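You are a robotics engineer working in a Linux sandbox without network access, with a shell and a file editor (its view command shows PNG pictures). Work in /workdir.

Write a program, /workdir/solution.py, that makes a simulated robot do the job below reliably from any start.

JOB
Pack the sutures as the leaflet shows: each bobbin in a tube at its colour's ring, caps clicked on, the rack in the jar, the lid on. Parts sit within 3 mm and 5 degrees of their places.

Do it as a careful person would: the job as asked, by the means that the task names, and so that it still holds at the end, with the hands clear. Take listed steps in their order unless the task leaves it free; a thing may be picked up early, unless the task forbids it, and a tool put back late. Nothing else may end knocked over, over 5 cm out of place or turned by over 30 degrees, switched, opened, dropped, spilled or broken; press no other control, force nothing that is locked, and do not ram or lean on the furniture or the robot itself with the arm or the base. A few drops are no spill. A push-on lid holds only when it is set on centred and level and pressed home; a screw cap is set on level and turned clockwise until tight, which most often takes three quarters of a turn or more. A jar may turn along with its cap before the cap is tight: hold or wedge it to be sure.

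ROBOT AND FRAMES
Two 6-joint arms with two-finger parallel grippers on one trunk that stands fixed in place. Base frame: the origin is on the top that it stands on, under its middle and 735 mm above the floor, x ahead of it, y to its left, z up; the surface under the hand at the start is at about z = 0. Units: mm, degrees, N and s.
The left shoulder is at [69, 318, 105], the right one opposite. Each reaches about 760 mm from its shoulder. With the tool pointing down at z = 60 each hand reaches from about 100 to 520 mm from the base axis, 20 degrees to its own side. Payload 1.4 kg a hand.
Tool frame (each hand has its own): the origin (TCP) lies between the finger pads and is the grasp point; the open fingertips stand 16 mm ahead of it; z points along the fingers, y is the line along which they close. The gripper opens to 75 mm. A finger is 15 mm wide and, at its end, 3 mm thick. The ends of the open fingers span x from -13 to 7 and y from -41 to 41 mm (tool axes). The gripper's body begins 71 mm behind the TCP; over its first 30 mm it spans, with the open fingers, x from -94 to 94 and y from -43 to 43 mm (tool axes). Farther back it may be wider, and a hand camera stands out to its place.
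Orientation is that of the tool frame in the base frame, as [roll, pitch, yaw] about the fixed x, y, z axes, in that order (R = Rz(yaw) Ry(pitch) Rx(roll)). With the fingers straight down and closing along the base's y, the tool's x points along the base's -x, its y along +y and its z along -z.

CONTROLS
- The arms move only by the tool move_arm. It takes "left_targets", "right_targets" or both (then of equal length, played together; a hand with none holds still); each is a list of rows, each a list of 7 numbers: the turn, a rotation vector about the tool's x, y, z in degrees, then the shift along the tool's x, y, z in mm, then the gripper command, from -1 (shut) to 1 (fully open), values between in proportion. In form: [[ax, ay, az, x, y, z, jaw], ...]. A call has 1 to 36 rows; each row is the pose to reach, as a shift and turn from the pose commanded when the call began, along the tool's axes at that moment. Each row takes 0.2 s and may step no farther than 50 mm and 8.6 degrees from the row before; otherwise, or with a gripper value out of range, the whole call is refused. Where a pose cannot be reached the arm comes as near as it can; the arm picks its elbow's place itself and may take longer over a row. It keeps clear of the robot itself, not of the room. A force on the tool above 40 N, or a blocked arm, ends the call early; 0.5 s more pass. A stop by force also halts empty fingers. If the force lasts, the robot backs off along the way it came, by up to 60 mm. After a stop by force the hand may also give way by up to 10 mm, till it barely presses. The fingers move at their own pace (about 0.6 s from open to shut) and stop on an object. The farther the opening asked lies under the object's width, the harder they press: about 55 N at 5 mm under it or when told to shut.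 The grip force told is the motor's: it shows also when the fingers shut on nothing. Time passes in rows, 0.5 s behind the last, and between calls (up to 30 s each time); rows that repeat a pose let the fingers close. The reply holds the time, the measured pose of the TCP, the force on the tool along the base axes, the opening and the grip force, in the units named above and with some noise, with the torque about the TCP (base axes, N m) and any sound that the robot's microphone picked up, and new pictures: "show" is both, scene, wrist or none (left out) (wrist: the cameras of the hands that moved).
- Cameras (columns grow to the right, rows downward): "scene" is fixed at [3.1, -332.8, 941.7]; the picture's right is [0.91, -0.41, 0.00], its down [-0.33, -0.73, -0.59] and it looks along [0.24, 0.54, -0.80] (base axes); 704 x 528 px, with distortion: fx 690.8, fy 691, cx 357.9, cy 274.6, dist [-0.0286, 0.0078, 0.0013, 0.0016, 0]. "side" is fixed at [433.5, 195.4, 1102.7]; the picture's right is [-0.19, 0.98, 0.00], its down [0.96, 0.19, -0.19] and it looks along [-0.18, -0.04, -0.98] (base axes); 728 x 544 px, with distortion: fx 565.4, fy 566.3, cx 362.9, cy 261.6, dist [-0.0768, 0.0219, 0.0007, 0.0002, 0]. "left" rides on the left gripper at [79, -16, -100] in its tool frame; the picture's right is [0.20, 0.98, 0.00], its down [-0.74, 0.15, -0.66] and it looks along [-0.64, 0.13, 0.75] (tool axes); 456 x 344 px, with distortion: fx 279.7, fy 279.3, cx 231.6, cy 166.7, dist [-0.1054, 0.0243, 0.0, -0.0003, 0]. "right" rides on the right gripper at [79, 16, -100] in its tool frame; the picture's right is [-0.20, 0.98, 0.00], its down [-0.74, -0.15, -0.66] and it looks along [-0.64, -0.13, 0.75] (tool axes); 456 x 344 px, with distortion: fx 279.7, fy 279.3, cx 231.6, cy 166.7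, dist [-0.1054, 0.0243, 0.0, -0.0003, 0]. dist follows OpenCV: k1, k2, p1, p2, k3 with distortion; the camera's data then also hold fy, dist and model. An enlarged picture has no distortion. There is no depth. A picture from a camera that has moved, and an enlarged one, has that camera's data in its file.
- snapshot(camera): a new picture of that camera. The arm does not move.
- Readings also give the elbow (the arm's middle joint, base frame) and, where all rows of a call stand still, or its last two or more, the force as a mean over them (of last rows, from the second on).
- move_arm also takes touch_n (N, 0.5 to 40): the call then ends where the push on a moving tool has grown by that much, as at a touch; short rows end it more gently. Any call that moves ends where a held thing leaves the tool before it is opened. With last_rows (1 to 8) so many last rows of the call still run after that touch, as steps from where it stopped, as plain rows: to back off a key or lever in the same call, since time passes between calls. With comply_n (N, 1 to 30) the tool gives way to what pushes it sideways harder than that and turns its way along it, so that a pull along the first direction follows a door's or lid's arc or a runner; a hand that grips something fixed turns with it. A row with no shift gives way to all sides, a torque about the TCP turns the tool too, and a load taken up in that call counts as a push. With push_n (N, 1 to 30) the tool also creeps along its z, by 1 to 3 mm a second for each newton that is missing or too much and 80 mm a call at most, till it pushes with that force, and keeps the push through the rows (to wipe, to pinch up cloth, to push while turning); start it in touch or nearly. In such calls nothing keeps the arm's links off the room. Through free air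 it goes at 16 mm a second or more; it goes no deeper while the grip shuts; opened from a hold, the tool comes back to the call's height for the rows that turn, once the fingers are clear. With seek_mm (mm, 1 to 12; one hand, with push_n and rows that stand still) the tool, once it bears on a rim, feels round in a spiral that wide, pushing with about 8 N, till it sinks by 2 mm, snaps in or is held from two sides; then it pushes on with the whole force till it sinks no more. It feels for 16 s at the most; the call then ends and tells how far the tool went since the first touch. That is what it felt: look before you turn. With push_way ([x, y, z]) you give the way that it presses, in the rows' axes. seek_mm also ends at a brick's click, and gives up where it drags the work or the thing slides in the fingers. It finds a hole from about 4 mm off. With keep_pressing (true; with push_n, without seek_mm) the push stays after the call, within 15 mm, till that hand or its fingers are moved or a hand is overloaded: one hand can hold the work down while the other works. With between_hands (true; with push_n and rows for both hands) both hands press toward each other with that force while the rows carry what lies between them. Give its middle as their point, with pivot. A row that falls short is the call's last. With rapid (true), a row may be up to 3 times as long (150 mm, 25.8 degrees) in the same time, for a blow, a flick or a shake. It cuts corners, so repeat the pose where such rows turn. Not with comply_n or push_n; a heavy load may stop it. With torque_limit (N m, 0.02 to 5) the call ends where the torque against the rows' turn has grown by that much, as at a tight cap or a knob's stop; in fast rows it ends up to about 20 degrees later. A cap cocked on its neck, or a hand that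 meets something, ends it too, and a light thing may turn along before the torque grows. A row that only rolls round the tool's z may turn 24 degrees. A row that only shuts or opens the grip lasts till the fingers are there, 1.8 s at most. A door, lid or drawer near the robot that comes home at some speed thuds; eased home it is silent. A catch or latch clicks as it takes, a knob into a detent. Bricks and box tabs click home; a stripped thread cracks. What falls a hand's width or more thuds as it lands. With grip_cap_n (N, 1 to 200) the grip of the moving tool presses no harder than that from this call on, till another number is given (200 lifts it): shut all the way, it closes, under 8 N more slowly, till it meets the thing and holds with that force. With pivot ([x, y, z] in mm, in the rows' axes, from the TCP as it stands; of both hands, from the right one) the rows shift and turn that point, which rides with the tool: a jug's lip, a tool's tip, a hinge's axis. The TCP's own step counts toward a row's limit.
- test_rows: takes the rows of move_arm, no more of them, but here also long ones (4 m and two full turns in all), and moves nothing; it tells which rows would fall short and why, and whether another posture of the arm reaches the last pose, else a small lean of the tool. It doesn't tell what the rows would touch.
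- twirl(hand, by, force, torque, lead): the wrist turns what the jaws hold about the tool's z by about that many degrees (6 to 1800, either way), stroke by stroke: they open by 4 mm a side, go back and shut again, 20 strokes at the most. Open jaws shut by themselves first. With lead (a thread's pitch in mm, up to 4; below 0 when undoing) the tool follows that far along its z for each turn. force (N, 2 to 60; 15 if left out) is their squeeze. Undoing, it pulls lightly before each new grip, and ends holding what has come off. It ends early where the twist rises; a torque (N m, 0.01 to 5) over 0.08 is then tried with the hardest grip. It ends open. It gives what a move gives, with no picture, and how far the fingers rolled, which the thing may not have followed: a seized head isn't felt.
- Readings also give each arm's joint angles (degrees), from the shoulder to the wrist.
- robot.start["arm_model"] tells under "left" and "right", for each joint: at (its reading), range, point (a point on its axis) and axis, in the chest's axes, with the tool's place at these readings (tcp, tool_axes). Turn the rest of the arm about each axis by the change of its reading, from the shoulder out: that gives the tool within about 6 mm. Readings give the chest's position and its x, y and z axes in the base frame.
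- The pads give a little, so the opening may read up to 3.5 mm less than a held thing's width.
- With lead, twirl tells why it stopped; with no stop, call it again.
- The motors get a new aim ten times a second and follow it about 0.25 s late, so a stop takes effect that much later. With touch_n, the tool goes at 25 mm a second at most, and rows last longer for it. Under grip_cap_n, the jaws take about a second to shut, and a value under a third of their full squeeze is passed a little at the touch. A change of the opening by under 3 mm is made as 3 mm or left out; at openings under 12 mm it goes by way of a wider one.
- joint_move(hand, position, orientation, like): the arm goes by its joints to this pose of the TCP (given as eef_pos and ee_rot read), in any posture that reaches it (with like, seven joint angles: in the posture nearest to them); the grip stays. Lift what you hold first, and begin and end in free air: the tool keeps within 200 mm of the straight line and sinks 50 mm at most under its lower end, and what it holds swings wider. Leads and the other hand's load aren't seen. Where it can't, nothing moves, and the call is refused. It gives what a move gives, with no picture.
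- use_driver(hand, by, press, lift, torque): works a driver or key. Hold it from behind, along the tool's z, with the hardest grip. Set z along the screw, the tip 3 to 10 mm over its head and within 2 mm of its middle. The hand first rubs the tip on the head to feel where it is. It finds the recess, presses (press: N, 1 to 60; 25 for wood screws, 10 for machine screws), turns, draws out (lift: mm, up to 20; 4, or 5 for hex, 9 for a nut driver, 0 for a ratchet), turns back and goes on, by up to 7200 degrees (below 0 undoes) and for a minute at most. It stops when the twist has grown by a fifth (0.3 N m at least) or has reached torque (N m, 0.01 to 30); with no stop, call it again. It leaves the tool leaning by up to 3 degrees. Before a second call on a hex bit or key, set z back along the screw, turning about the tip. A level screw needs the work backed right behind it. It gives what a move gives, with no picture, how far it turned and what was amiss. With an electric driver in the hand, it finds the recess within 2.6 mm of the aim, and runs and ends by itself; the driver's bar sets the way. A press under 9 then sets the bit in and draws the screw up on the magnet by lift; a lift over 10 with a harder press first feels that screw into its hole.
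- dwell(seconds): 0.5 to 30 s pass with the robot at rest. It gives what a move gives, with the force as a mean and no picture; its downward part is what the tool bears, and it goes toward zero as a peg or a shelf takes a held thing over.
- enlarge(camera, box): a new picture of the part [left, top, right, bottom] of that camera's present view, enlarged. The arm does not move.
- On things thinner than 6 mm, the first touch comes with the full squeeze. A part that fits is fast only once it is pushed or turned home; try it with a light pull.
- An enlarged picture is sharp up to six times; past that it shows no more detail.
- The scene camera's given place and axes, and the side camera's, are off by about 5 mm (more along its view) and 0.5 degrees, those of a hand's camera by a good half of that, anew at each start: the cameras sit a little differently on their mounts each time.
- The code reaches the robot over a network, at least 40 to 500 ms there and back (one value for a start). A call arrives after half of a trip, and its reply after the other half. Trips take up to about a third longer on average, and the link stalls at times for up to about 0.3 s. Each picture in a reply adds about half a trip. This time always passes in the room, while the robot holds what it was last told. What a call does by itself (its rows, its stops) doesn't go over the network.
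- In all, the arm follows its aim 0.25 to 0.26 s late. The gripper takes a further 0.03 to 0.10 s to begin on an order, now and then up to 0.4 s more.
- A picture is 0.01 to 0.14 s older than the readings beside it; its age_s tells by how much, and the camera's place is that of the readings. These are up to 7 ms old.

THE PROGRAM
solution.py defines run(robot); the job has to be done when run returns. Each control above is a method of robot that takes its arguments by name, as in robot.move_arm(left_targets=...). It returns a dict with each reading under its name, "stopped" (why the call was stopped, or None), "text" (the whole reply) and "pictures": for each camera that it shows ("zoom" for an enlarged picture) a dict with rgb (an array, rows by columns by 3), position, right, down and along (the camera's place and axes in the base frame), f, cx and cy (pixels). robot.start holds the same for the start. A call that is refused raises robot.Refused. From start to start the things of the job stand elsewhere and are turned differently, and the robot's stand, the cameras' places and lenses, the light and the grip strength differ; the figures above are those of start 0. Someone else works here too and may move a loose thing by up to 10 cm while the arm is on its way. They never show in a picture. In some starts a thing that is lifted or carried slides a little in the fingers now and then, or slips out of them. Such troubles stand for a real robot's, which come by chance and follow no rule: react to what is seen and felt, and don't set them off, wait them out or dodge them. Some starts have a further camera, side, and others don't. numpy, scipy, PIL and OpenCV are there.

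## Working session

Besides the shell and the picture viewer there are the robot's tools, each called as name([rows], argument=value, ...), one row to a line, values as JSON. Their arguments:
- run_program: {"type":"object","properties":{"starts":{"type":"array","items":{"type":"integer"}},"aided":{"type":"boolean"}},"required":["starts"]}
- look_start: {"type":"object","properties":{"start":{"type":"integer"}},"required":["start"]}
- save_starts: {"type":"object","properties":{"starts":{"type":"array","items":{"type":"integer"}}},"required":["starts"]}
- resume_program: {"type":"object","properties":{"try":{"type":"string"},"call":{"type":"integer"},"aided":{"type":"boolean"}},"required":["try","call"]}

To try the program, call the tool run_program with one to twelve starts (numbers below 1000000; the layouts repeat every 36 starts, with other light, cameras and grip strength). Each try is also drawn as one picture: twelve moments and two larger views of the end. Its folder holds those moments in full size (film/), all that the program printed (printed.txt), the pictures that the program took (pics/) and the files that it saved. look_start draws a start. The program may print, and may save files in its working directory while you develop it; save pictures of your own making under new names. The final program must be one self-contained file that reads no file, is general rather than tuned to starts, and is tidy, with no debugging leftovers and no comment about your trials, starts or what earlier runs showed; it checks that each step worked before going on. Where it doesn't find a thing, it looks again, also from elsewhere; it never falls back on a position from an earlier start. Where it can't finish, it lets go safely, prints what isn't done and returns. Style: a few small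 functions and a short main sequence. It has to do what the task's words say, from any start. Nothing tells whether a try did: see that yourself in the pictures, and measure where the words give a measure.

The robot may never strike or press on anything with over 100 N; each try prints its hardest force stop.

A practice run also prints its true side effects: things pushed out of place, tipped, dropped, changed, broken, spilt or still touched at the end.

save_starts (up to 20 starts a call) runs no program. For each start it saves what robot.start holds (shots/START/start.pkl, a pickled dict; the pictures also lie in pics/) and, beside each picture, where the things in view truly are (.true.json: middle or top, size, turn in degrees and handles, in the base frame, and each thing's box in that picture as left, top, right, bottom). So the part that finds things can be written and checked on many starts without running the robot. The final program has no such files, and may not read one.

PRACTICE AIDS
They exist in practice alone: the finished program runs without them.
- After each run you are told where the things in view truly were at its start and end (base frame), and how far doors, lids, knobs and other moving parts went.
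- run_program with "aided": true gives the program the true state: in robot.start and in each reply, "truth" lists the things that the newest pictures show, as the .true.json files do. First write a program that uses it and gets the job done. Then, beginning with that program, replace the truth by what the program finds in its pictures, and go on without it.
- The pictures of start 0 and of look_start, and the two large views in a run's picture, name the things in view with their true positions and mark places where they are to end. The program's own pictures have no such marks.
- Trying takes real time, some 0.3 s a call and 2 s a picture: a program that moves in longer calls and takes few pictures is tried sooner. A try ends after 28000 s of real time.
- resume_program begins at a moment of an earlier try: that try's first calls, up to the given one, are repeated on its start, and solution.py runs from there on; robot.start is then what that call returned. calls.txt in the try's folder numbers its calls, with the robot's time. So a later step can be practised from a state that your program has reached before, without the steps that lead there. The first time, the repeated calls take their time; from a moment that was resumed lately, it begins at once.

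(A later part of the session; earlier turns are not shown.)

```bash
cd /workdir; cat src/f_find.py src/h_job.py
```

```text
# ---------------------------------------------------------------- finding the things

STANDING = (3, 3, 2, 0.5, 0.5, 1.5)
IN_HOLDER = (0.7, 0.7, 0.4, 0.7, 0.7, 0.01)
# Where in a picture a target may lie, and at what cost. A load hides the first.
RAYS = np.array([(0, -0.3, 1, 0), (0.55, -0.35, 1, 100), (-0.55, -0.35, 1, 100), (0.6, -0.5, 1, 150), (-0.6, -0.5, 1, 150)])


def viewpoints(arm, table, target, reach):
    """Poses well over the things, within reach of the arm's base, from which it sees a target; best first."""
    distances = np.arange(160, 800, 20)
    rays, off_centre = RAYS[bool(arm.load):, :3], RAYS[bool(arm.load):, 3]
    tilts = np.array([[arm.tilt]]) if arm.load and arm.load.shape.span > 20 else TILTS[:, None]
    aims = transform(arm.mount, np.multiply.outer(distances, rays))
    poses = shift(*target) @ leaning(AZIMUTHS, tilts) @ shift(*np.moveaxis(-aims, -1, 0))[:, :, None, None]
    out = flat(poses) - flat(arm.base)
    askew = abs(np.angle(out / (complex(*target[:2]) - flat(arm.base)), deg=True))
    good = (abs(poses[..., 2, 3] - 260) < 140) & (abs(out) < reach) & (out.real > 50) & (askew < 75)
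    if arm.load:
        good &= poses[..., 2, 3] > arm.ceiling
    good[good] = (arm.leeway(poses[good]) > 4) & (arm.elbow_room(poses[good]) > 15)
    good[good] = hand_room(poses[good], OPEN, table.posts(arm.load)) > 18
    if not good.any():
        raise NoView("the %s hand has no view of a spot" % arm.hand)
    cost = abs(tilts - 10) + abs(distances[:, None, None, None] - 280) / 12 + askew / 4 + off_centre[:, None, None]
    order = np.argsort(cost[good])
    return poses[good][order][cost[good][order] < cost[good].min() + 50]


def view(arm, table, target, half, reach=260):
    arm.travel(viewpoints(arm, table, target, reach)[0])
    return arm.look(target, half)


def tiles(arm, middle, radius):
    """Spots around an arm whose views together cover a circle."""
    rings = ((160, 40), (260, 33), (400, 25), (600, 18))
    spots = sorted(((bearing, out) for out, step in rings for bearing in np.linspace(-100, 100, 200 // step + 1)))
    spots = np.array([flat(arm.base) + out * polar(bearing) for bearing, out in spots])
    return spots[abs(spots - middle) < radius + 60]


def sweep(arm, table, middle, radius):
    pictures = []
    for spot in tiles(arm, middle, radius):
        with suppress(Trouble):
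            pictures.append(view(arm, table, space(spot, 40), 160))
    return pictures


def find(arm, table, shape, pictures, grid, itself=None):
    """The pose of the likeliest thing of this shape in the pictures that a second look bears out."""
    sign, taken = SIGNS[shape], table.posts(itself)
    taken = taken[taken[:, 2].real > 9]
    for _, guess in sightings(pictures, shape, grid, taken):
        with suppress(Trouble):
            closer = [view(arm, table, space(flat(guess @ standing(spot)), sign.z + sign.mark.top / 2), 110)
                      for spot in sign.slots[len(sign.slots) // 6::3]]
            match, pose = next(sightings(closer, shape, square(flat(guess), shape.span + 30, 1.0), taken))
            if shape.lines:
                match = (match + max(picture.locate(shape, pose, 4, STANDING)[1] for picture in closer)) / 2
            if match > sign.least:
                return pose
    raise Trouble("the %s is not to be seen" % shape.name)


def search(arm, table, thing):
    """Find a thing that has been moved: first near where it was, then all around."""
    spot, period = flat(thing.pose), SIGNS[thing.shape].period
    for radius in (0, 150, 450):
        with suppress(Trouble):
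            pictures = sweep(arm, table, spot, radius) if radius else [view(arm, table, thing.at(30), 300)]
            pose = find(arm, table, thing.shape, pictures, square(spot, radius + 150 + thing.shape.span, 1.5), thing)
            turn = (heading(pose) - heading(thing.pose) + period / 2) % period - period / 2
            thing.pose = standing(flat(pose), thing.level, heading(thing.pose) + turn)
            return
    raise Trouble("the %s is not to be seen" % thing.shape.name)


def see(picture, thing, reach=12):
    """Correct a thing's pose from a picture: first that of its root, then its own."""
    if thing.root is thing:
        guess, spread = standing(flat(thing.pose), (thing.pose[2, 3] + thing.level) / 2, heading(thing.pose)), STANDING
    else:
        see(picture, thing.root, reach)
        guess, spread, reach = thing.pose, IN_HOLDER, 1.5
    pose, share = picture.locate(thing.showing, guess, reach, spread)
    if share + thing.credit < LEAST_SHARES[thing.shape] + DOUBT * thing.distance(flat(pose)):
        raise Missing(thing)
    thing.pose = pose


def close_up(arm, thing):
    shape = thing.showing
    half = max(1.3 * shape.span, (shape.top - shape.hidden) / 2, 0 if thing.root is thing else 32) + 10
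    return arm.look(thing.at((shape.hidden + shape.top) / 2), half)


def watch(arm, thing):
    """Look at a thing from where the hand is."""
    see(close_up(arm, thing), thing)


def visit(arm, table, thing):
    """Go and look at a thing, and search for its root if that has been moved. Returns the picture."""
    for _ in range(3):
        picture = view(arm, table, thing.at(0.7 * thing.shape.top), min(thing.root.shape.span, 60) + 35, 400)
        with suppress(Missing):
            see(picture, thing.root, 25)
            return picture
        search(arm, table, thing.root)
    raise Missing(thing.root)


# ---------------------------------------------------------------- learning an arm's errors

def fit_fingers(arm):
    """Find where the hand's camera sits, from its view of the open fingers."""
    arm.set_jaw(OPEN)
    picture = Picture(enlarge(arm.robot, arm.hand), arm.told_mount)
    shifts = np.array(list(product(np.arange(-10, 10.1, 0.8), repeat=3)))
    start = shift(*shifts[picture.match(FINGERS, np.eye(4), shifts).argmax()])
    fingers, _ = picture.fit(FINGERS, start, [3, 3, 3, 0.01, 0.01, 0.01])
    arm.finger_mount = inv(fingers) @ arm.told_mount
    arm.assume(np.zeros(len(ERROR_SPREAD)))


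def sight_rack(arm, spot, half):
    """The rack's pose in the frame of a camera that may be some degrees off its reading, or None."""
    picture = arm.look(space(spot, 40), half)
    grid, camera, guesses = square(spot, half, 2.0), picture.camera, []
    for lean in product((-6, -3, 0, 3, 6), repeat=2):
        picture.camera = displaced(camera, [0, 0, 0, *lean, 0])
        match, pose = next(sightings([picture], RACK, grid))
        guesses.append((match, inv(picture.camera) @ pose))
    picture.camera, (_, pose) = np.eye(4), max(guesses, key=itemgetter(0))
    for _ in range(2):
        pose, share = picture.fit(RACK, pose, [9, 9, 9, 3, 3, 3], shift(z=40), (5, 4, 3, 2, 1.5, 1, 1))
    return pose if share > 0.55 else None


def solve_errors(arm, views):
    """Fit the arm's errors to its views of the rack. Returns the rack's pose and the worst misfit."""
    def racks():
        return np.array([arm.true(reading) @ arm.mount @ seen for reading, seen in views]) @ shift(z=40)

    def misfit(unknowns):
        arm.assume(unknowns[3:] * ERROR_SPREAD)
        off = to_motion(inv(standing(complex(*unknowns[:2]), 40, unknowns[2])) @ racks())
        off[:, 5] = (off[:, 5] + 30) % 60 - 30
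        return np.r_[(off / np.repeat([0.6, 0.12], 3)).ravel(), unknowns[3:]]

    first = racks()[0]
    start = np.r_[first[:2, 3], heading(first), 0 * ERROR_SPREAD]
    best = least_squares(misfit, start).x
    return standing(complex(*best[:2]), 0, best[2]), abs(misfit(best)).max()


def calibrate(arm, table, rack):
    """Learn the arm's errors, and the rack's pose, from eight views of the rack that agree."""
    views, visited, misses = [], [], 0
    while len(views) < 8:
        spot = flat(rack.pose)
        poses = viewpoints(arm, table, space(spot, 40), np.clip(abs(spot - flat(arm.base)), 260, 380 if views else 260))
        poses = poses[:2 * len(poses) // 3 + 1]
        joints = arm.joints(poses)
        novelty = np.min([norm(joints - other, axis=1) for other in visited[-7:] or [joints]], axis=0)
        arm.travel(poses[novelty.argmax()])
        visited.append(joints[novelty.argmax()])
        seen = sight_rack(arm, spot, 75 if len(views) > 1 and not misses else 130)
        misses = misses + 1 if seen is None else 0
        if misses > (2 if views else 0) or len(visited) > 30:
            raise Trouble("the rack is not to be seen")
        if not misses:
            views.append((arm.reading, seen))
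            rack.pose, worst = solve_errors(arm, views)
            if worst > 6 and len(views) > 1:
                del views[:-1]
                rack.pose, _ = solve_errors(arm, views)


def nearest(arms, spot):
    return min(arms, key=lambda arm: abs(flat(arm.base) - spot))


def rack_guesses(robot, arms):
    """Where the rack may be: as the fixed cameras see it, then all around the arms."""
    for camera in sorted({"scene", "side"} & set(robot.start["pictures"]), reverse=True):
        shot = enlarge(robot, camera)
        match, pose = next(sightings([Picture(shot, camera_pose(shot))], RACK, square(400, 600, 2.0)))
        if match > 0.4:
            yield flat(pose)
    for arm in arms:
        yield from tiles(arm, flat(arm.base) + 200, 250)


def meet_rack(robot, arms, table, rack, known=()):
    """Find the rack and calibrate on it the nearest of these arms, which is returned."""
    for spot in chain(known, rack_guesses(robot, arms)):
        arm, rack.pose = nearest(arms, spot), standing(spot)
        with suppress(Trouble):
            calibrate(arm, table, rack)
            return arm
        arm.park()
    raise Trouble("the rack is not to be seen")


# ---------------------------------------------------------------- the job

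class Job:
    """The two arms, of which one works at a time, and what they know of the table."""

    def __init__(self, robot):
        self.robot, self.table = robot, Table()
        self.both = [Arm(robot, hand) for hand in ("left", "right")]
        self.arms = []          # those that are calibrated
        self.arm = None         # the one that is out over the table

    def use(self, arm):
        if self.arm not in (None, arm):
            self.arm.park()
        self.arm = arm
        return arm

    def visit(self, thing):
        """Look at a thing with the arm that holds something, or else with the nearest."""
        arm = self.arm if self.arm.load else nearest(self.arms, flat(thing.pose))
        return visit(self.use(arm), self.table, thing)

    def carry_out(self, move):
        log('MOVE', move.arm.hand, move.part.shape.name, 'to', move.holder.shape.name, 'cost', round(move.cost, 2), 'tilt', round(np.degrees(np.arccos(-move.hand[2, 2]))), 'az', round(heading(move.hand) + 180), move.azimuth, 'drop', move.drop)
        arm = self.use(move.arm)
        if not arm.load:
            if move.holder.shape is JAR and move.seat is not TRIM:
                preview(move)
            take(arm, move.part, move.hand, 0 if move.seat is TRIM else HOVER + 5)
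        Putting(move, self.table).run()

    def put_back(self):
        arm = self.arm
        self.carry_out(*plan_moves(arm, self.table, [(arm.load, arm.load.home)]))

    def recover(self, trouble):
        """Look anew at what is missing or, after any other trouble, at all that is near the hand."""
        log('RECOVER', trouble)
        if self.arm.load:
            self.arm.set_jaw(0)
            with suppress(Missing):
                feel_load(self.arm)
        if isinstance(trouble, Missing):
            suspects = [trouble.thing.root]
        else:
            suspects = [thing for thing in self.table.things if thing.root is thing and thing.on is not self.arm
                        and thing.shape in LEAST_SHARES and thing.distance(flat(self.arm.pose)) < thing.shape.span + 70]
        for thing in suspects:
            spot = flat(thing.pose)
            try:
                self.visit(thing)
            except Trouble:
                if not self.arm.load:
                    raise
                self.put_back()
                self.visit(thing)
            if isinstance(trouble, Missing) and thing.distance(spot) < 6:
                trouble.thing.credit += 0.05

    def join(self, pairs):
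        """Bring parts to holders, as these pairs allow, till each holder has one."""
        troubles = 0
        while pairs:
            move = plan_next(self.arms, self.arm, self.table, pairs)
            try:
                self.carry_out(move)
                if move.holder.shape is SPOT:
                    troubles += 1
                else:
                    pairs = [(part, holder) for part, holder in pairs if part is not move.part and holder is not move.holder]
            except Trouble as trouble:
                troubles += 1
                if troubles > 7:
                    raise
                self.recover(trouble)
            if troubles > 8:
                raise Trouble("the %s is out of reach" % move.part.shape.name)

    def withdraw(self):
        """Put back what is held, or else set it down where the hand is, and park."""
        arm = self.arm or self.both[0]
        with suppress(Trouble):
            if arm.load:
                self.put_back()
        with suppress(Trouble):
            if arm.load:
                arm.glide(shift(z=-arm.load.pose[2, 3]) @ arm.pose, 4, touch_n=5)
        with suppress(Trouble):
            if arm.load:
                arm.set_jaw(arm.load.shape.width + 10)
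                arm.load = None
            arm.park()


CONTENTS = {BOBBIN_BLOCK: BOBBIN, TRAY: CAP, LID: None, TUBE_BLOCK: TUBE, JAR: None}


def enlist(job, arm, rack):
    """Bring out an arm, and calibrate it unless that is done."""
    job.use(arm)
    if arm not in job.arms:
        job.arms.append(meet_rack(job.robot, [arm], job.table, rack, [flat(rack.pose)]))


def look_around(arm, table, middle):
    """Add to the table what is still unknown and this arm can find. Returns the shapes that it cannot."""
    pictures = sweep(arm, table, middle, 430)
    for shape, part in CONTENTS.items():
        if not table.all(shape):
            with suppress(Trouble):
                thing = table.add(shape, table, find(arm, table, shape, pictures, square(middle, 540, 1.5)))
                for spot in SIGNS[shape].slots if part else ():
                    table.add(part, thing, standing(spot, SIGNS[shape].z))
    return [shape for shape in CONTENTS if not table.all(shape)]


def survey(job):
    table = job.table
    for arm in job.both:
        fit_fingers(arm)
        arm.park()
    rack = table.add(RACK, table, np.eye(4))
    job.arms = [meet_rack(job.robot, job.both, table, rack)]
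    for arm in job.arms + job.both[::-job.arms[0].side]:
        enlist(job, arm, rack)
        unseen = look_around(arm, table, flat(rack.pose))
        if not unseen:
            break
    else:
        raise Trouble("the %s is not to be seen" % unseen[0].name)
    enlist(job, nearest(job.both, flat(table.all(JAR)[0].pose)), rack)
    for spot in HOLES:
        table.add(RING, rack, standing(spot))


def read_colours(job, things, points):
    """The colours of some things as they differ from one another; their brightness counts little."""
    colours = np.array([visit(job.arm, job.table, thing).colour(transform(thing.pose, points)) for thing in things])
    log('COLOURS', colours.round().tolist())
    colours -= 0.85 * colours.mean(1, keepdims=True)
    colours -= colours.mean(0)
    return colours / colours.std()


def match_colours(job):
    around = polar(np.arange(0, 360, 10))
    bobbins, rings = job.table.all(BOBBIN), job.table.all(RING)
    job.use(nearest(job.arms, flat(rings[0].root.pose)))
    costs = norm(read_colours(job, bobbins, space(2.5 * around, np.resize([60, 56, 52], 36)))[:, None]
                 - read_colours(job, rings, space(12.5 * around, 40)), axis=2)
    log('COLOUR COSTS', np.sort(costs, 1)[:, :2].round(2).tolist())
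    for colour, (bobbin, ring) in enumerate(zip(*linear_sum_assignment(costs ** 2))):
        bobbins[bobbin].colour = rings[ring].colour = colour


def place_tubes(job):
    job.join(list(product(job.table.all(TUBE), job.table.all(RING))))


def place_bobbins(job):
    pairs = product(job.table.all(BOBBIN), job.table.all(TUBE))
    job.join([(bobbin, tube) for bobbin, tube in pairs if bobbin.colour == tube.on.colour])


def place_caps(job):
    job.join(list(product(job.table.all(CAP), job.table.all(TUBE))))


def place_rack(job):
    (rack,), (jar,) = job.table.all(RACK), job.table.all(JAR)
    rack.shape = FULL_RACK
    job.visit(rack)
    job.visit(jar)
    job.join([(rack, jar)])


def place_lid(job):
    (lid,), (jar,) = job.table.all(LID), job.table.all(JAR)
    job.join([(lid, jar)])


STEPS = (("finding the things", survey), ("matching the colours", match_colours),
         ("the tubes in the rack", place_tubes), ("the bobbins in the tubes", place_bobbins),
         ("the caps on the tubes", place_caps), ("the rack in the jar", place_rack), ("the lid on the jar", place_lid))


def run(robot):
    job = Job(robot)
    for number, (_, step) in enumerate(STEPS):
        try:
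            step(job)
        except (Trouble, robot.Refused) as trouble:
            print("Stopped: %s. Not done: %s." % (trouble, ", ".join(name for name, _ in STEPS[number:])))
            break
    job.withdraw()
```

```bash
cd /workdir; cat src/g_handle.py; cat dev/debug.py
```

```text
# ---------------------------------------------------------------- planning a move

HOVER = 28
DOABLE = 7      # the highest cost of a move that is tried
HANDY = 380     # the distance from its base at which an arm works best


@dataclass(frozen=True)
class Seat:
    """How a part goes into or onto its holder: heights of its foot over the holder's."""
    mouth: float            # where it can first touch
    rest: float             # where it ends
    drops: tuple = (0,)     # how far over that it may be let go


SEATS = {RING: Seat(40, 4), SPOT: Seat(23, 0), (BOBBIN, TUBE): Seat(72, 4, (28, 36, 44)), (CAP, TUBE): Seat(72, 62),
         (FULL_RACK, JAR): Seat(134, 5), (LID, JAR): Seat(134, 126)}
TRIM = Seat(5, 5)       # for a rack that is in the jar already


@dataclass
class Move:
    """A way to bring a part to a holder."""
    cost: float
    arm: Arm
    part: Thing
    holder: Thing
    seat: Seat
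    hand: np.ndarray        # the tool's pose from the pinch, as it takes the part
    azimuth: float          # of the hand as it puts the part
    drop: float


def taking_costs(arm, table, part):
    if arm.load is part:
        off = abs(TILTS - arm.tilt)
        return np.where(off == off.min(), 0, np.inf)[:, None] + 0 * AZIMUTHS
    shape = part.shape
    return hand_costs(arm, table.posts(part), part.at(shape.grip), shape.aside, HOVER, shape.width + 12, part.at(shape.top))


def putting_costs(arm, table, part, holder, seat):
    shape, watched = part.shape, holder.at(seat.mouth + 4 + max(0, part.shape.grip - 61))
    return np.array([hand_costs(arm, table.posts(part), holder.at(seat.rest + drop + shape.grip), shape.aside,
                                seat.mouth + 8 - seat.rest - drop, shape.width + 5, watched) + (drop - seat.drops[0]) / 40
                     for drop in seat.drops])


def plan_moves(arm, table, pairs, turn_costs=0):
    """For each pair of a part and a holder, the best way to bring them together."""
    takes, puts, moves = {}, {}, []
    for part, holder in pairs:
        seat = SEATS.get(holder.shape) or SEATS[part.shape, holder.shape]
        if part not in takes:
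            takes[part] = taking_costs(arm, table, part)
        if holder not in puts:
            puts[holder] = putting_costs(arm, table, part, holder, seat)
        costs = takes[part][..., None] + puts[holder][..., None, :] + turn_costs
        drop, tilt, first, last = np.unravel_index(costs.argmin(), costs.shape)
        hand = HANDS[tilt, first] @ shift(*part.shape.aside)
        moves.append(Move(min(costs.min(), 2 * DOABLE), arm, part, holder, seat, hand, AZIMUTHS[last], seat.drops[drop]))
    return moves


def share_out(moves):
    """The cheapest choice of moves that gives each part a holder of its own."""
    parts, holders = (list(dict.fromkeys(map(attrgetter(role), moves))) for role in ("part", "holder"))
    places = {(parts.index(move.part), holders.index(move.holder)): move for move in moves}
    costs = np.full((len(parts), len(holders)), np.inf)
    for place, move in places.items():
        costs[place] = move.cost ** 2
    return [places[place] for place in zip(*linear_sum_assignment(costs))]


def free_spots(table, arms, thing, base):
    """Spots between the things and the arms with room for this thing; those handiest from a base first."""
    corners = space(np.array([flat(other.pose) for other in table.things] + [flat(arm.base) for arm in arms]), 0)
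    spots = square(flat(thing.pose), 450, 35).ravel()
    gaps = clearance(space(spots, 0)[:, None], thing.shape.span, table.posts(thing)[1:])
    good = (gaps > 15) & (Delaunay(corners[:, :2]).find_simplex(space(spots, 0)[:, :2]) >= 0)
    unhandy = abs(abs(spots - base) - HANDY) + 0.3 * thing.distance(spots) - np.minimum(gaps, 60)
    return spots[good][np.argsort(unhandy[good])]


def plan_relay(arms, table, part, holder):
    """A move that sets the part, or what it is to go into, down where one arm can bring them together."""
    arm = nearest(arms, flat((holder if holder.shape is JAR else part).pose))
    base = flat(arm.base)
    thing = max((thing for thing in (holder.root, part) if thing.root is thing), key=lambda thing: abs(thing.distance(base) - HANDY))
    start = thing.pose
    turn = np.angle((base - flat(start)) / (flat(holder.pose) - flat(start)), deg=True) if thing in holder.holders else 0
    pairs = [(thing, Thing(SPOT, table, standing(spot))) for spot in free_spots(table, arms, thing, base)[:25]]
    moves = plan_moves(nearest(arms, flat(start)), table, pairs, 0.5 * abs(polar(AZIMUTHS - AZIMUTHS[:, None]) - polar(turn)))
    for rank, move in enumerate(moves):
        thing.pose = move.holder.pose @ spin(2, heading(start) + move.azimuth + 180 - heading(move.hand))
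        move.cost += plan_moves(arm, table, [(part, holder)])[0].cost + rank / 20
    thing.pose = start
    moves = [move for move in moves if move.cost < DOABLE]
    if not moves:
        raise Trouble("the %s is out of reach" % thing.shape.name)
    return min(moves, key=attrgetter("cost"))


def plan_trim(arm, table, rack, jar):
    """A move that shifts the rack in the jar, with a hand so steep that its camera looks down on the rim."""
    costs = taking_costs(arm, table, rack) + abs(TILTS[:, None] + 5) / 8
    tilt, azimuth = np.unravel_index(costs.argmin(), costs.shape)
    return Move(costs.min(), arm, rack, jar, TRIM, HANDS[tilt, azimuth], AZIMUTHS[azimuth], 0)


def plan_next(arms, active, table, pairs):
    """The hardest of the moves that can be made now, or else one that prepares for them."""
    if active.load:
        moves = plan_moves(active, table, [pair for pair in pairs if pair[0] is active.load])
        moves = [move for move in moves if move.cost < DOABLE] or plan_moves(active, table, [(active.load, active.load.home)])
        return min(moves, key=attrgetter("cost"))
    part, holder = pairs[0]
    if part.shape is FULL_RACK and part.on is holder:
        return plan_trim(nearest(arms, flat(holder.pose)), table, part, holder)
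    moves = min((share_out(plan_moves(arm, table, pairs)) for arm in arms),
                key=lambda moves: sum(move.cost for move in moves) + 0.5 * (moves[0].arm is not active))
    log('COSTS', np.sort([move.cost for move in moves]))
    doable = [move for move in moves if move.cost < DOABLE]
    return max(doable, key=attrgetter("cost")) if doable else plan_relay(arms, table, moves[0].part, moves[0].holder)


# ---------------------------------------------------------------- taking and putting

GRIP_FORCE = 45
IN_HAND = (1, 0.5, 1, 0.4, 0.6, 0.4)
NUDGES = 1.5 * np.array([0, 0, 1, -1, 1j, -1j, 2, -2])


def feel_load(arm):
    """Make sure that the part is still held. If not, it is to be looked for where it was taken."""
    part = arm.load
    if arm.opening < part.shape.width - 4:
        arm.load = None
        part.go_home()
        raise Missing(part)


def watch_load(arm):
    """Correct the pose of the held part from a picture; it may have slid or swung between the pads."""
    feel_load(arm)
    part = arm.load
    picture, pinch = close_up(arm, part), inv(part.local) @ PINCH
    pose, share = picture.fit(part.shape, part.pose, IN_HAND, pinch)
    if share < 0.58:
        angles = np.arange(-15, 15.1, 0.75)
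        across, down = np.array(list(product(np.arange(-3, 3.1, 0.75), np.arange(-12, 4.1, 0.5)))).T
        slides = np.outer(across, np.cross(pinch[:3, 1], [0, 0, 1])) + space(0, down)
        swings = part.pose @ pinch @ spin(1, angles) @ inv(pinch)
        doubt = np.add.outer(0.01 * abs(angles), 0.02 * abs(across))
        matches = np.array([picture.match(part.shape, swung, slides) for swung in swings]) - doubt
        swing, slide = np.unravel_index(matches.argmax(), matches.shape)
        other, its_share = picture.fit(part.shape, swings[swing] @ shift(*slides[slide]), IN_HAND, pinch)
        pose = other if its_share - doubt[swing, slide] > share + 0.05 else pose
    part.pose = pose


def take(arm, part, hand, lift):
    shape = part.shape
    slack = 5 if shape is JAR else 0    # any bit of its wall will do

    def grasp(rise):
        return shift(*part.at(shape.grip + rise)) @ hand

    arm.jaw = shape.width + 14
    arm.travel(grasp(HOVER))
    watch(arm, part)
    arm.glide(grasp(shape.top - shape.grip + 8))
    watch(arm, part)
    for tolerance in (1.5, 1.5, 2, 3.5):
        arm.settle(grasp(0))
        watch(arm, part)
        if norm((arm.pose - grasp(0))[:3, 3]) < tolerance + slack:
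            break
    else:
        raise Trouble("the fingers do not get to the %s" % shape.name)
    arm.set_jaw(0, grip_cap_n=GRIP_FORCE)
    if abs(arm.opening + 1 - shape.width) > 3:
        arm.set_jaw(shape.width + 14)
        raise Trouble("the fingers have missed the %s" % shape.name)
    with suppress(Missing):
        watch(arm, part)
    part.leave_for(arm)
    part.local[1, 3] -= (part.local @ shift(z=shape.grip))[1, 3] + shape.aside[1]
    arm.load = part
    arm.glide(shift(z=lift) @ arm.pose, 8)
    watch_load(arm)


def preview(move):
    """Measure the jar from the pose that is to serve it, where the arm's remaining errors are the same."""
    turn = spin(2, move.azimuth + 180 - heading(move.hand))
    move.arm.jaw = OPEN
    move.arm.travel(shift(*move.holder.at(JAR.top + 40)) @ turn @ move.hand)
    see(close_up(move.arm, move.holder), move.holder, 25)


class Putting:
    """The steps by which a held part goes into or onto its holder."""

    def __init__(self, move, table):
        self.arm, self.part, self.holder, self.seat = move.arm, move.part, move.holder, move.seat
        self.azimuth, self.drop, self.table = move.azimuth, move.drop, table

    def target(self, z, nudge=0):
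        return shift(*self.holder.at(self.seat.mouth) + space(nudge * polar(self.azimuth), z - self.seat.mouth))

    def goal(self, z, nudge=0):
        """The tool's pose that holds the part upright with its foot at this height in the holder."""
        hand = inv(self.part.local)
        return self.target(z, nudge) @ spin(2, self.azimuth + 180 - heading(hand)) @ hand

    @property
    def height(self):
        return (self.part.pose - self.target(0))[2, 3]

    def approach(self, first):
        """Come over the holder. The load will hide the jar, so a look from aside tells whether that has moved."""
        arm, holder = self.arm, self.holder
        if holder.shape is JAR:
            previewed = holder.pose
            with suppress(NoView):
                see(view(arm, self.table, holder.at(110), 85, 420), holder, 25)
            if first and holder.distance(flat(previewed)) < 6:
                holder.pose = previewed
        arm.travel(self.goal(self.seat.mouth + HOVER))
        watch_load(arm)
        if holder.root.shape is RACK:
            watch(arm, holder if holder.shape is TUBE else holder.root)

    def aim(self, z, nudge=0):
        arm, root = self.arm, self.holder.root
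        for _ in range(3):
            arm.settle(self.goal(z, nudge))
            watch_load(arm)
            if root.shape is RACK:
                watch(arm, root)
            log('OFF', round(self.part.distance(flat(self.target(0, nudge))), 2), 'height', round(self.height - z, 2))
            if self.part.distance(flat(self.target(0, nudge))) < 1:
                break

    def sink(self, z, nudge=0):
        """Lower the part till it touches. Tells whether it came to that height."""
        with suppress(Trouble):
            self.arm.glide(self.goal(z, nudge), 4, touch_n=10)
        log('SINK', z, round(self.height, 2), self.arm.force)
        return self.height < z + 7

    def enter(self, nudge):
        """Try to bring the part through the holder's mouth and down. Tells whether it went."""
        seat = self.seat
        self.aim(seat.mouth + 3.5, nudge)
        self.arm.glide(self.goal(seat.mouth - 5, nudge), 2)
        log('ENTER', round(self.height - seat.mouth, 2), self.arm.force)
        if self.arm.force[2] > FREE_FORCE or self.height > seat.mouth - 2:
            return False
        if (self.part.shape, self.holder.shape) == (CAP, TUBE):
            return self.click()
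        return self.sink(seat.rest + self.drop - 0.5, nudge)

    def click(self):
        """Press the cap ever harder. Tells whether it was heard to snap on."""
        for depth in range(4, 26, 3):
            self.arm.glide(self.goal(self.seat.rest - depth), 2)
            log('PRESS', depth, round(self.height, 2), self.arm.force, self.arm.heard)
            if "snap" in self.arm.heard or self.arm.force[2] > 28:
                break
        self.arm.glide(self.goal(self.seat.rest))
        return "snap" in self.arm.heard

    def off_centre(self):
        """How far the rack's knob lies beside the jar's axis; its known height tells how far away it is."""
        knob = self.part.at(RACK.top)
        off, sight = knob - self.holder.at(self.seat.rest + RACK.top), knob - (self.arm.pose @ self.arm.mount)[:3, 3]
        return complex(*(off - sight * off[2] / sight[2])[:2])

    def hop(self):
        """Lift the rack a little and set it down again till it lands in the middle of the jar."""
        arm, rest, spot = self.arm, self.seat.rest, flat(self.part.pose)
        for _ in range(8):
            watch(arm, self.holder)
            log('HOP', np.round(self.off_centre(), 1), round(self.height, 1))
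            if abs(self.off_centre()) < 1:
                break
            spot -= 0.8 * self.off_centre()
            nudge = (spot - flat(self.target(0))) / polar(self.azimuth)
            arm.glide(shift(z=12) @ arm.pose, 6)
            arm.glide(self.goal(rest + 10, nudge))
            self.sink(rest - 0.5, nudge)
            watch_load(arm)

    def let_go(self):
        arm, part, holder = self.arm, self.part, self.holder
        arm.set_jaw(part.shape.width + 4.5)
        arm.load = None
        part.level, part.puts = holder.level + self.seat.rest, part.puts + 1
        pose = standing(flat(holder.pose), holder.pose[2, 3] + self.seat.rest, heading(part.pose))
        part.on = holder.on if holder.shape is SPOT else holder
        part.pose = pose
        arm.glide(shift(z=HOVER) @ arm.pose, 8)

    def confirm(self):
        """See that the part is there, if need be from elsewhere."""
        for _ in range(3):
            with suppress(Missing):
                return watch(self.arm, self.part)
            visit(self.arm, self.table, self.part)
        self.part.go_home()
        raise Missing(self.part)

    def measure(self):
        """See that the rack or the lid sits level and in the middle of the jar."""
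        part, jar = self.part, self.holder
        if part.shape is FULL_RACK:
            see(visit(self.arm, self.table, jar), part)
            centred = abs(self.off_centre()) < min(1.5 + 0.2 * part.puts, 2.6)
            log('SEATED full rack', space(self.off_centre(), 0))
        else:
            centred = part.distance(flat(jar.pose)) < 6
        log('SITS', part.shape.name, part.local[:3, 3], np.degrees(part.pose[:2, 2]))
        if not centred or self.height > self.seat.rest + 3.5 or part.pose[2, 2] < 0.999:
            raise Trouble("the %s does not sit right" % part.shape.name)

    def insert(self):
        for attempt, nudge in enumerate(NUDGES):
            if attempt == 0 or self.holder.shape is JAR:
                self.approach(attempt == 0)
            if self.enter(nudge):
                return
        raise Trouble("the %s does not go in" % self.part.shape.name)

    def run(self):
        self.arm.heard = ""
        if self.seat is TRIM:
            self.hop()
        else:
            self.insert()
        self.let_go()
        self.confirm()
        if self.holder.shape is JAR:
            self.measure()




# ================================================================ debugging wrapper (dev only)
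import pickle, time, traceback, os
np.set_printoptions(precision=2, suppress=True, linewidth=200)
LOG = open('log.txt', 'w', buffering=1)
STATE = dict(n=0, clock=0, truth={}, fits=[], shots={})
def log(*a): print(f"[{STATE['n']:3d} {STATE['clock']:6.1f}]", *a, file=LOG)
class Spy:
    def __init__(self, robot): self._r = robot
    def __getattr__(self, name):
        f = getattr(self._r, name)
        if name not in ('move_arm', 'enlarge', 'test_rows', 'dwell', 'snapshot', 'joint_move'): return f
        def call(**kw):
            r = f(**kw); STATE['n'] += 1; STATE['clock'] = r.get('clock', STATE['clock'])
            if r.get('truth'): STATE['truth'] = r['truth']
            for t in r.get('truth') or []:
                if t['name'] in ('tube rack', 'soaking jar', 'steel lid'):
                    old = STATE.setdefault('last', {}).get(t['name'])
                    if old and norm(np.subtract(old['centre'], t['centre'])) > 3: log('TRUTH MOVED', t['name'], old['centre'], '->', t['centre'], 'yaw', old.get('yaw'), t.get('yaw'), 'tilt', t.get('tilt'))
                    if not old or norm(np.subtract(old['centre'], t['centre'])) > 3: STATE['last'][t['name']] = t
            if name == 'enlarge':
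                r['pictures']['zoom']['id'] = STATE['n']; STATE['shots'][STATE['n']] = dict(r['pictures']['zoom'], truth=r.get('truth'), rgb=cv2.imencode('.png', r['pictures']['zoom']['rgb'])[1])
            if name == 'move_arm':
                h = 'left' if 'left_targets' in kw else 'right'; rows = kw[h + '_targets']
                extra = {k: v for k, v in r.items() if not k.startswith(('left', 'right', 'chest')) and k not in ('pictures', 'text', 'clock', 'truth', 'stops so far') and not k.startswith('stopped in') and v}
                log(f"   {h[0]} {len(rows):2d}rows last{np.array(rows[-1])[3:]} pos{np.array(r[h+'_eef_pos'])} F{np.array(r[h+'_force'])} open {r[h+'_opening']} gf {r[h+'_gripper_force']}",
                    {k: v for k, v in kw.items() if 'targets' not in k} or '', extra or '')
            return r
        return call
def wrap(owner, name, after):
    f = getattr(owner, name) if owner else globals()[name]
    def g(*a, **k):
        try: r = f(*a, **k)
        except Trouble as e:
            log(name, 'TROUBLE', e); raise
        after(r, *a, **k); return r
    setattr(owner, name, g) if owner else globals().__setitem__(name, g)
def after_fit(r, pic, shape, start, spread, pivot=np.eye(4), widths=None):
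    name = getattr(shape, 'name', 'fingers')
    STATE['fits'].append(dict(id=pic.shot.get('id'), camera=pic.camera, name=name, hidden=getattr(shape, 'hidden', 0), start=start, spread=spread, pivot=pivot, pose=r[0], share=r[1]))
    tr = ''
    T = [t for t in (STATE['shots'].get(pic.shot.get('id'), {}).get('truth') or []) if t['name'].endswith(name.split()[-1]) and 'block' not in name]
    if T and pic.camera[2, 3] != 0:
        c = (r[0] @ shift(z=shape.top / 2))[:3, 3]; t = min(T, key=lambda t: norm(c - t['centre']))
        if name != 'cap' or norm(c - t['centre']) < 20: tr = f"TRUTH-fit{np.round(t['centre'] - c, 1)} tilt {t.get('tilt')}"
    log(f" fit {name} pic{pic.shot.get('id')} share {r[1]:.2f} at{r[0][:3,3].round(1)} lean{np.degrees(r[0][:2,2]).round(1)} moved{to_motion(inv(start@pivot)@r[0]@pivot).round(1)}", tr)
wrap(Picture, 'fit', after_fit)
wrap(Picture, '__init__', lambda r, pic, shot, camera: STATE.setdefault('cams', {}).__setitem__(shot.get('id'), camera))
wrap(None, 'solve_errors', lambda r, arm, views: log(' errors', len(views), 'rack', r[0][:2, 3], 'worst', round(r[1], 1), 'offsets', arm.offsets))
_sightings = sightings
def sightings(pictures, shape, grid, taken=()):
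    found = list(_sightings(pictures, shape, grid, taken))
    if not (shape is RACK and grid.size < 20000): log(' sightings', shape.name, 'pics', [p.shot.get('id') for p in pictures][:3], len(pictures), ' '.join(f'{m:.2f}@{flat(p):.0f}' for m, p in found))
    return iter(found)
_run = run
def run(robot):
    t0 = time.time()
    try: _run(Spy(robot))
    except Exception: log(traceback.format_exc()); print(traceback.format_exc().splitlines()[-1][-200:])
    log('done; real', round(time.time() - t0), 'cpu', round(time.process_time()))
    pickle.dump(STATE, open('state.pkl', 'wb'))
```

```bash
cd /workdir; grep -n "MOVE\|RECOVER\|TROUBLE\|errors 8\|sightings" runs/018_start28/log.txt | cut -c1-200 | head -70
```

```text
9:[  9   17.9]  sightings rack pics [9] 1 0.83@326+236j 0.34@678-154j 0.32@818+412j 0.32@268+8j
42:[ 26   84.3]  errors 8 rack [325.31 241.3 ] worst 2.6 offsets [ 0.02 -0.22 -0.39  7.3   2.06 -0.18]
70:[ 80  177.9]  sightings block of bobbins pics [28, 30, 32] 27 0.89@205+372j 0.67@220+450j 0.65@423+454j 0.62@192+292j
74:[ 85  206.9]  sightings block of bobbins pics [83, 85] 2 0.86@207+371j 0.62@221+452j 0.59@192+292j 0.35@297+391j
77:[ 85  206.9]  sightings tray of caps pics [28, 30, 32] 27 0.86@282+42j 0.43@741+654j 0.43@471+409j 0.42@816+661j
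80:[ 89  243.1]  sightings tray of caps pics [87, 89] 2 0.87@281+41j 0.36@337-9j 0.35@259-38j 0.34@359+73j
81:[ 89  243.1]  sightings lid pics [28, 30, 32] 27 0.82@442+111j 0.47@495-111j 0.43@759+645j 0.42@685+568j
83:[ 91  276.1]  sightings lid pics [91] 1 0.85@443+111j 0.24@474+167j 0.15@390+64j 0.14@476+57j
84:[ 91  276.1]  sightings block of tubes pics [28, 30, 32] 27 0.57@424+453j 0.51@390+379j 0.42@463+528j 0.36@601+210j
87:[ 95  309.1]  sightings block of tubes pics [93, 95] 2 0.53@409+417j 0.43@443+490j 0.36@374+345j 0.27@472+418j
90:[ 95  309.1]  sightings jar pics [28, 30, 32] 27 0.60@439-146j 0.39@651+555j 0.38@688+19j 0.36@619+46j
92:[ 97  344.6]  sightings jar pics [97] 1 0.57@446-149j 0.23@505-64j 0.20@370-220j 0.16@489-202j
126:[115  399.0]  errors 8 rack [321.71 240.78] worst 2.6 offsets [ 0.02  0.51  0.01 -3.86 -1.75  1.87]
157:[141  456.9] MOVE left tube to ring cost 0.92 tilt 0 az 340 90 drop 0
160:[143  461.2] RECOVER the block of tubes is not where it was
164:[145  465.8] MOVE left tube to ring cost 0.92 tilt 0 az 340 90 drop 0
168:[147  470.0] RECOVER the tube is not where it was
172:[149  474.6] MOVE left tube to ring cost 0.92 tilt 0 az 340 90 drop 0
176:[151  478.9] RECOVER the tube is not where it was
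180:[153  483.3] MOVE left tube to ring cost 0.92 tilt 0 az 340 90 drop 0
184:[155  487.6] RECOVER the tube is not where it was
188:[157  492.3] MOVE left tube to ring cost 0.92 tilt 0 az 340 90 drop 0
192:[159  496.5] RECOVER the tube is not where it was
196:[161  501.3] MOVE left tube to ring cost 0.92 tilt 0 az 340 90 drop 0
200:[163  505.5] RECOVER the tube is not where it was
204:[165  510.2] MOVE left tube to ring cost 0.91 tilt 0 az 340 90 drop 0
218:[175  522.7] RECOVER the fingers have missed the tube
226:[181  537.3] MOVE left tube to ring cost 0.94 tilt 0 az 340 90 drop 0
```

```bash
cd /workdir; grep -n "MOVE\|RECOVER\|TROUBLE\|errors 8" runs/018_start32/log.txt | cut -c1-200 | head -70; echo; grep -n "stopped" runs/018_start21/log.txt | cut -c1-300
```

```text
43:[ 27  101.0]  errors 8 rack [262.87 126.04] worst 2.2 offsets [-0.08  0.42 -0.66 -1.42  1.49 -1.96]
124:[111  417.1]  errors 8 rack [266.55 126.91] worst 2.4 offsets [ 0.04  0.47  0.31 -2.34  1.34  2.56]
155:[137  476.1] MOVE left tube to ring cost 0.86 tilt 35 az 360 -110 drop 0
188:[159  513.2] MOVE left tube to ring cost 0.73 tilt 5 az 360 10 drop 0
226:[185  556.0] MOVE left tube to ring cost 0.72 tilt 5 az 360 -40 drop 0
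259:[206  589.8] MOVE left tube to ring cost 0.7 tilt 35 az 350 20 drop 0
299:[231  626.3] MOVE left tube to ring cost 0.68 tilt 35 az 30 -40 drop 0
336:[255  663.2] MOVE left tube to ring cost 0.58 tilt 35 az 340 -60 drop 0
369:[276  695.4] MOVE left bobbin to tube cost 0.82 tilt 10 az 360 10 drop 36
409:[303  732.5] MOVE left bobbin to tube cost 0.63 tilt 10 az 30 -50 drop 36
441:[324  768.3] MOVE left bobbin to tube cost 0.46 tilt 25 az 20 -60 drop 36
477:[348  805.4] MOVE left bobbin to tube cost 0.46 tilt 15 az 10 -50 drop 36
515:[373  844.1] MOVE left bobbin to tube cost 0.36 tilt 25 az 10 -70 drop 36
553:[399  882.4] MOVE left bobbin to tube cost 0.32 tilt 25 az 30 -20 drop 36
588:[422  919.2] MOVE left cap to tube cost 1.63 tilt 25 az 300 -30 drop 0
649:[462  975.4] TRUTH MOVED tube rack [264.0, 125.0, 59.0] -> [267.0, 122.0, 59.0] yaw -48.0 -47.0 tilt 0
710:[497 1017.2] TRUTH MOVED tube rack [267.0, 122.0, 59.0] -> [270.0, 120.0, 59.0] yaw -47.0 -47.0 tilt 0
773:[531 1063.3] TRUTH MOVED tube rack [270.0, 120.0, 59.0] -> [276.0, 115.0, 59.0] yaw -47.0 -46.0 tilt 0
833:[563 1107.0] RECOVER the cap does not go in
837:[566 1112.0] MOVE left cap to tube cost 0.83 tilt 20 az 180 -80 drop 0
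862:[580 1135.5] TRUTH MOVED tube rack [276.0, 115.0, 59.0] -> [278.0, 112.0, 59.0] yaw -46.0 -46.0 tilt 0
971:[642 1219.5] TRUTH MOVED tube rack [278.0, 112.0, 59.0] -> [281.0, 110.0, 59.0] yaw -46.0 -47.0 tilt 0
1062:[691 1288.3] RECOVER the cap does not go in
1068:[696 1299.5] MOVE left cap to tube cost 0.86 tilt 20 az 180 -20 drop 0
1151:[744 1366.5] TRUTH MOVED tube rack [281.0, 110.0, 59.0] -> [284.0, 108.0, 59.0] yaw -47.0 -47.0 tilt 0
1302:[826 1478.4] RECOVER the cap does not go in
1306:[829 1483.4] MOVE left cap to tube cost 0.72 tilt 20 az 180 -20 drop 0
1453:[911 1604.6] TRUTH MOVED tube rack [284.0, 108.0, 59.0] -> [286.0, 105.0, 59.0] yaw -47.0 -47.0 tilt 0
1519:[946 1654.9] RECOVER the cap does not go in
1523:[949 1659.9] MOVE left cap to tube cost 0.7 tilt 20 az 180 -70 drop 0
1761:[1082 1843.7] RECOVER the cap does not go in
1767:[1087 1854.4] MOVE left cap to tube cost 0.62 tilt 20 az 180 -70 drop 0
1995:[1214 2036.5] RECOVER the cap does not go in
2001:[1219 2047.3] MOVE left cap to tube cost 0.69 tilt 20 az 180 -70 drop 0
2135:[1293 2158.2] TRUTH MOVED tube rack [286.0, 105.0, 59.0] -> [287.0, 102.0, 59.0] yaw -47.0 -47.0 tilt 0
2227:[1343 2226.2] RECOVER the cap does not go in
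2233:[1348 2236.9] MOVE left cap to tube cost 0.7 tilt 20 az 180 -70 drop 0
2467:[1479 2422.9] MOVE left cap to spot cost 1.11 tilt 20 az 180 -60 drop 0

238:[187  515.0]    l 10rows last[ 1.91  0.61 10.84 -1.  ] pos[373.8  62.9 134.5] F[ 0.1  0.8 15.8] open 16.0 gf 43.6  {'stopped': 'stopped in row 7 (left hand): the force on the tool passed its limit at 42 N (the readings are from after the stop); the commanded pose is now the measured one'}
239:[187  515.0] RECOVER stopped in row 7 (left hand): the force on the tool passed its limit at 42 N (the readings are from after the stop); the commanded pose is now the measured one
```

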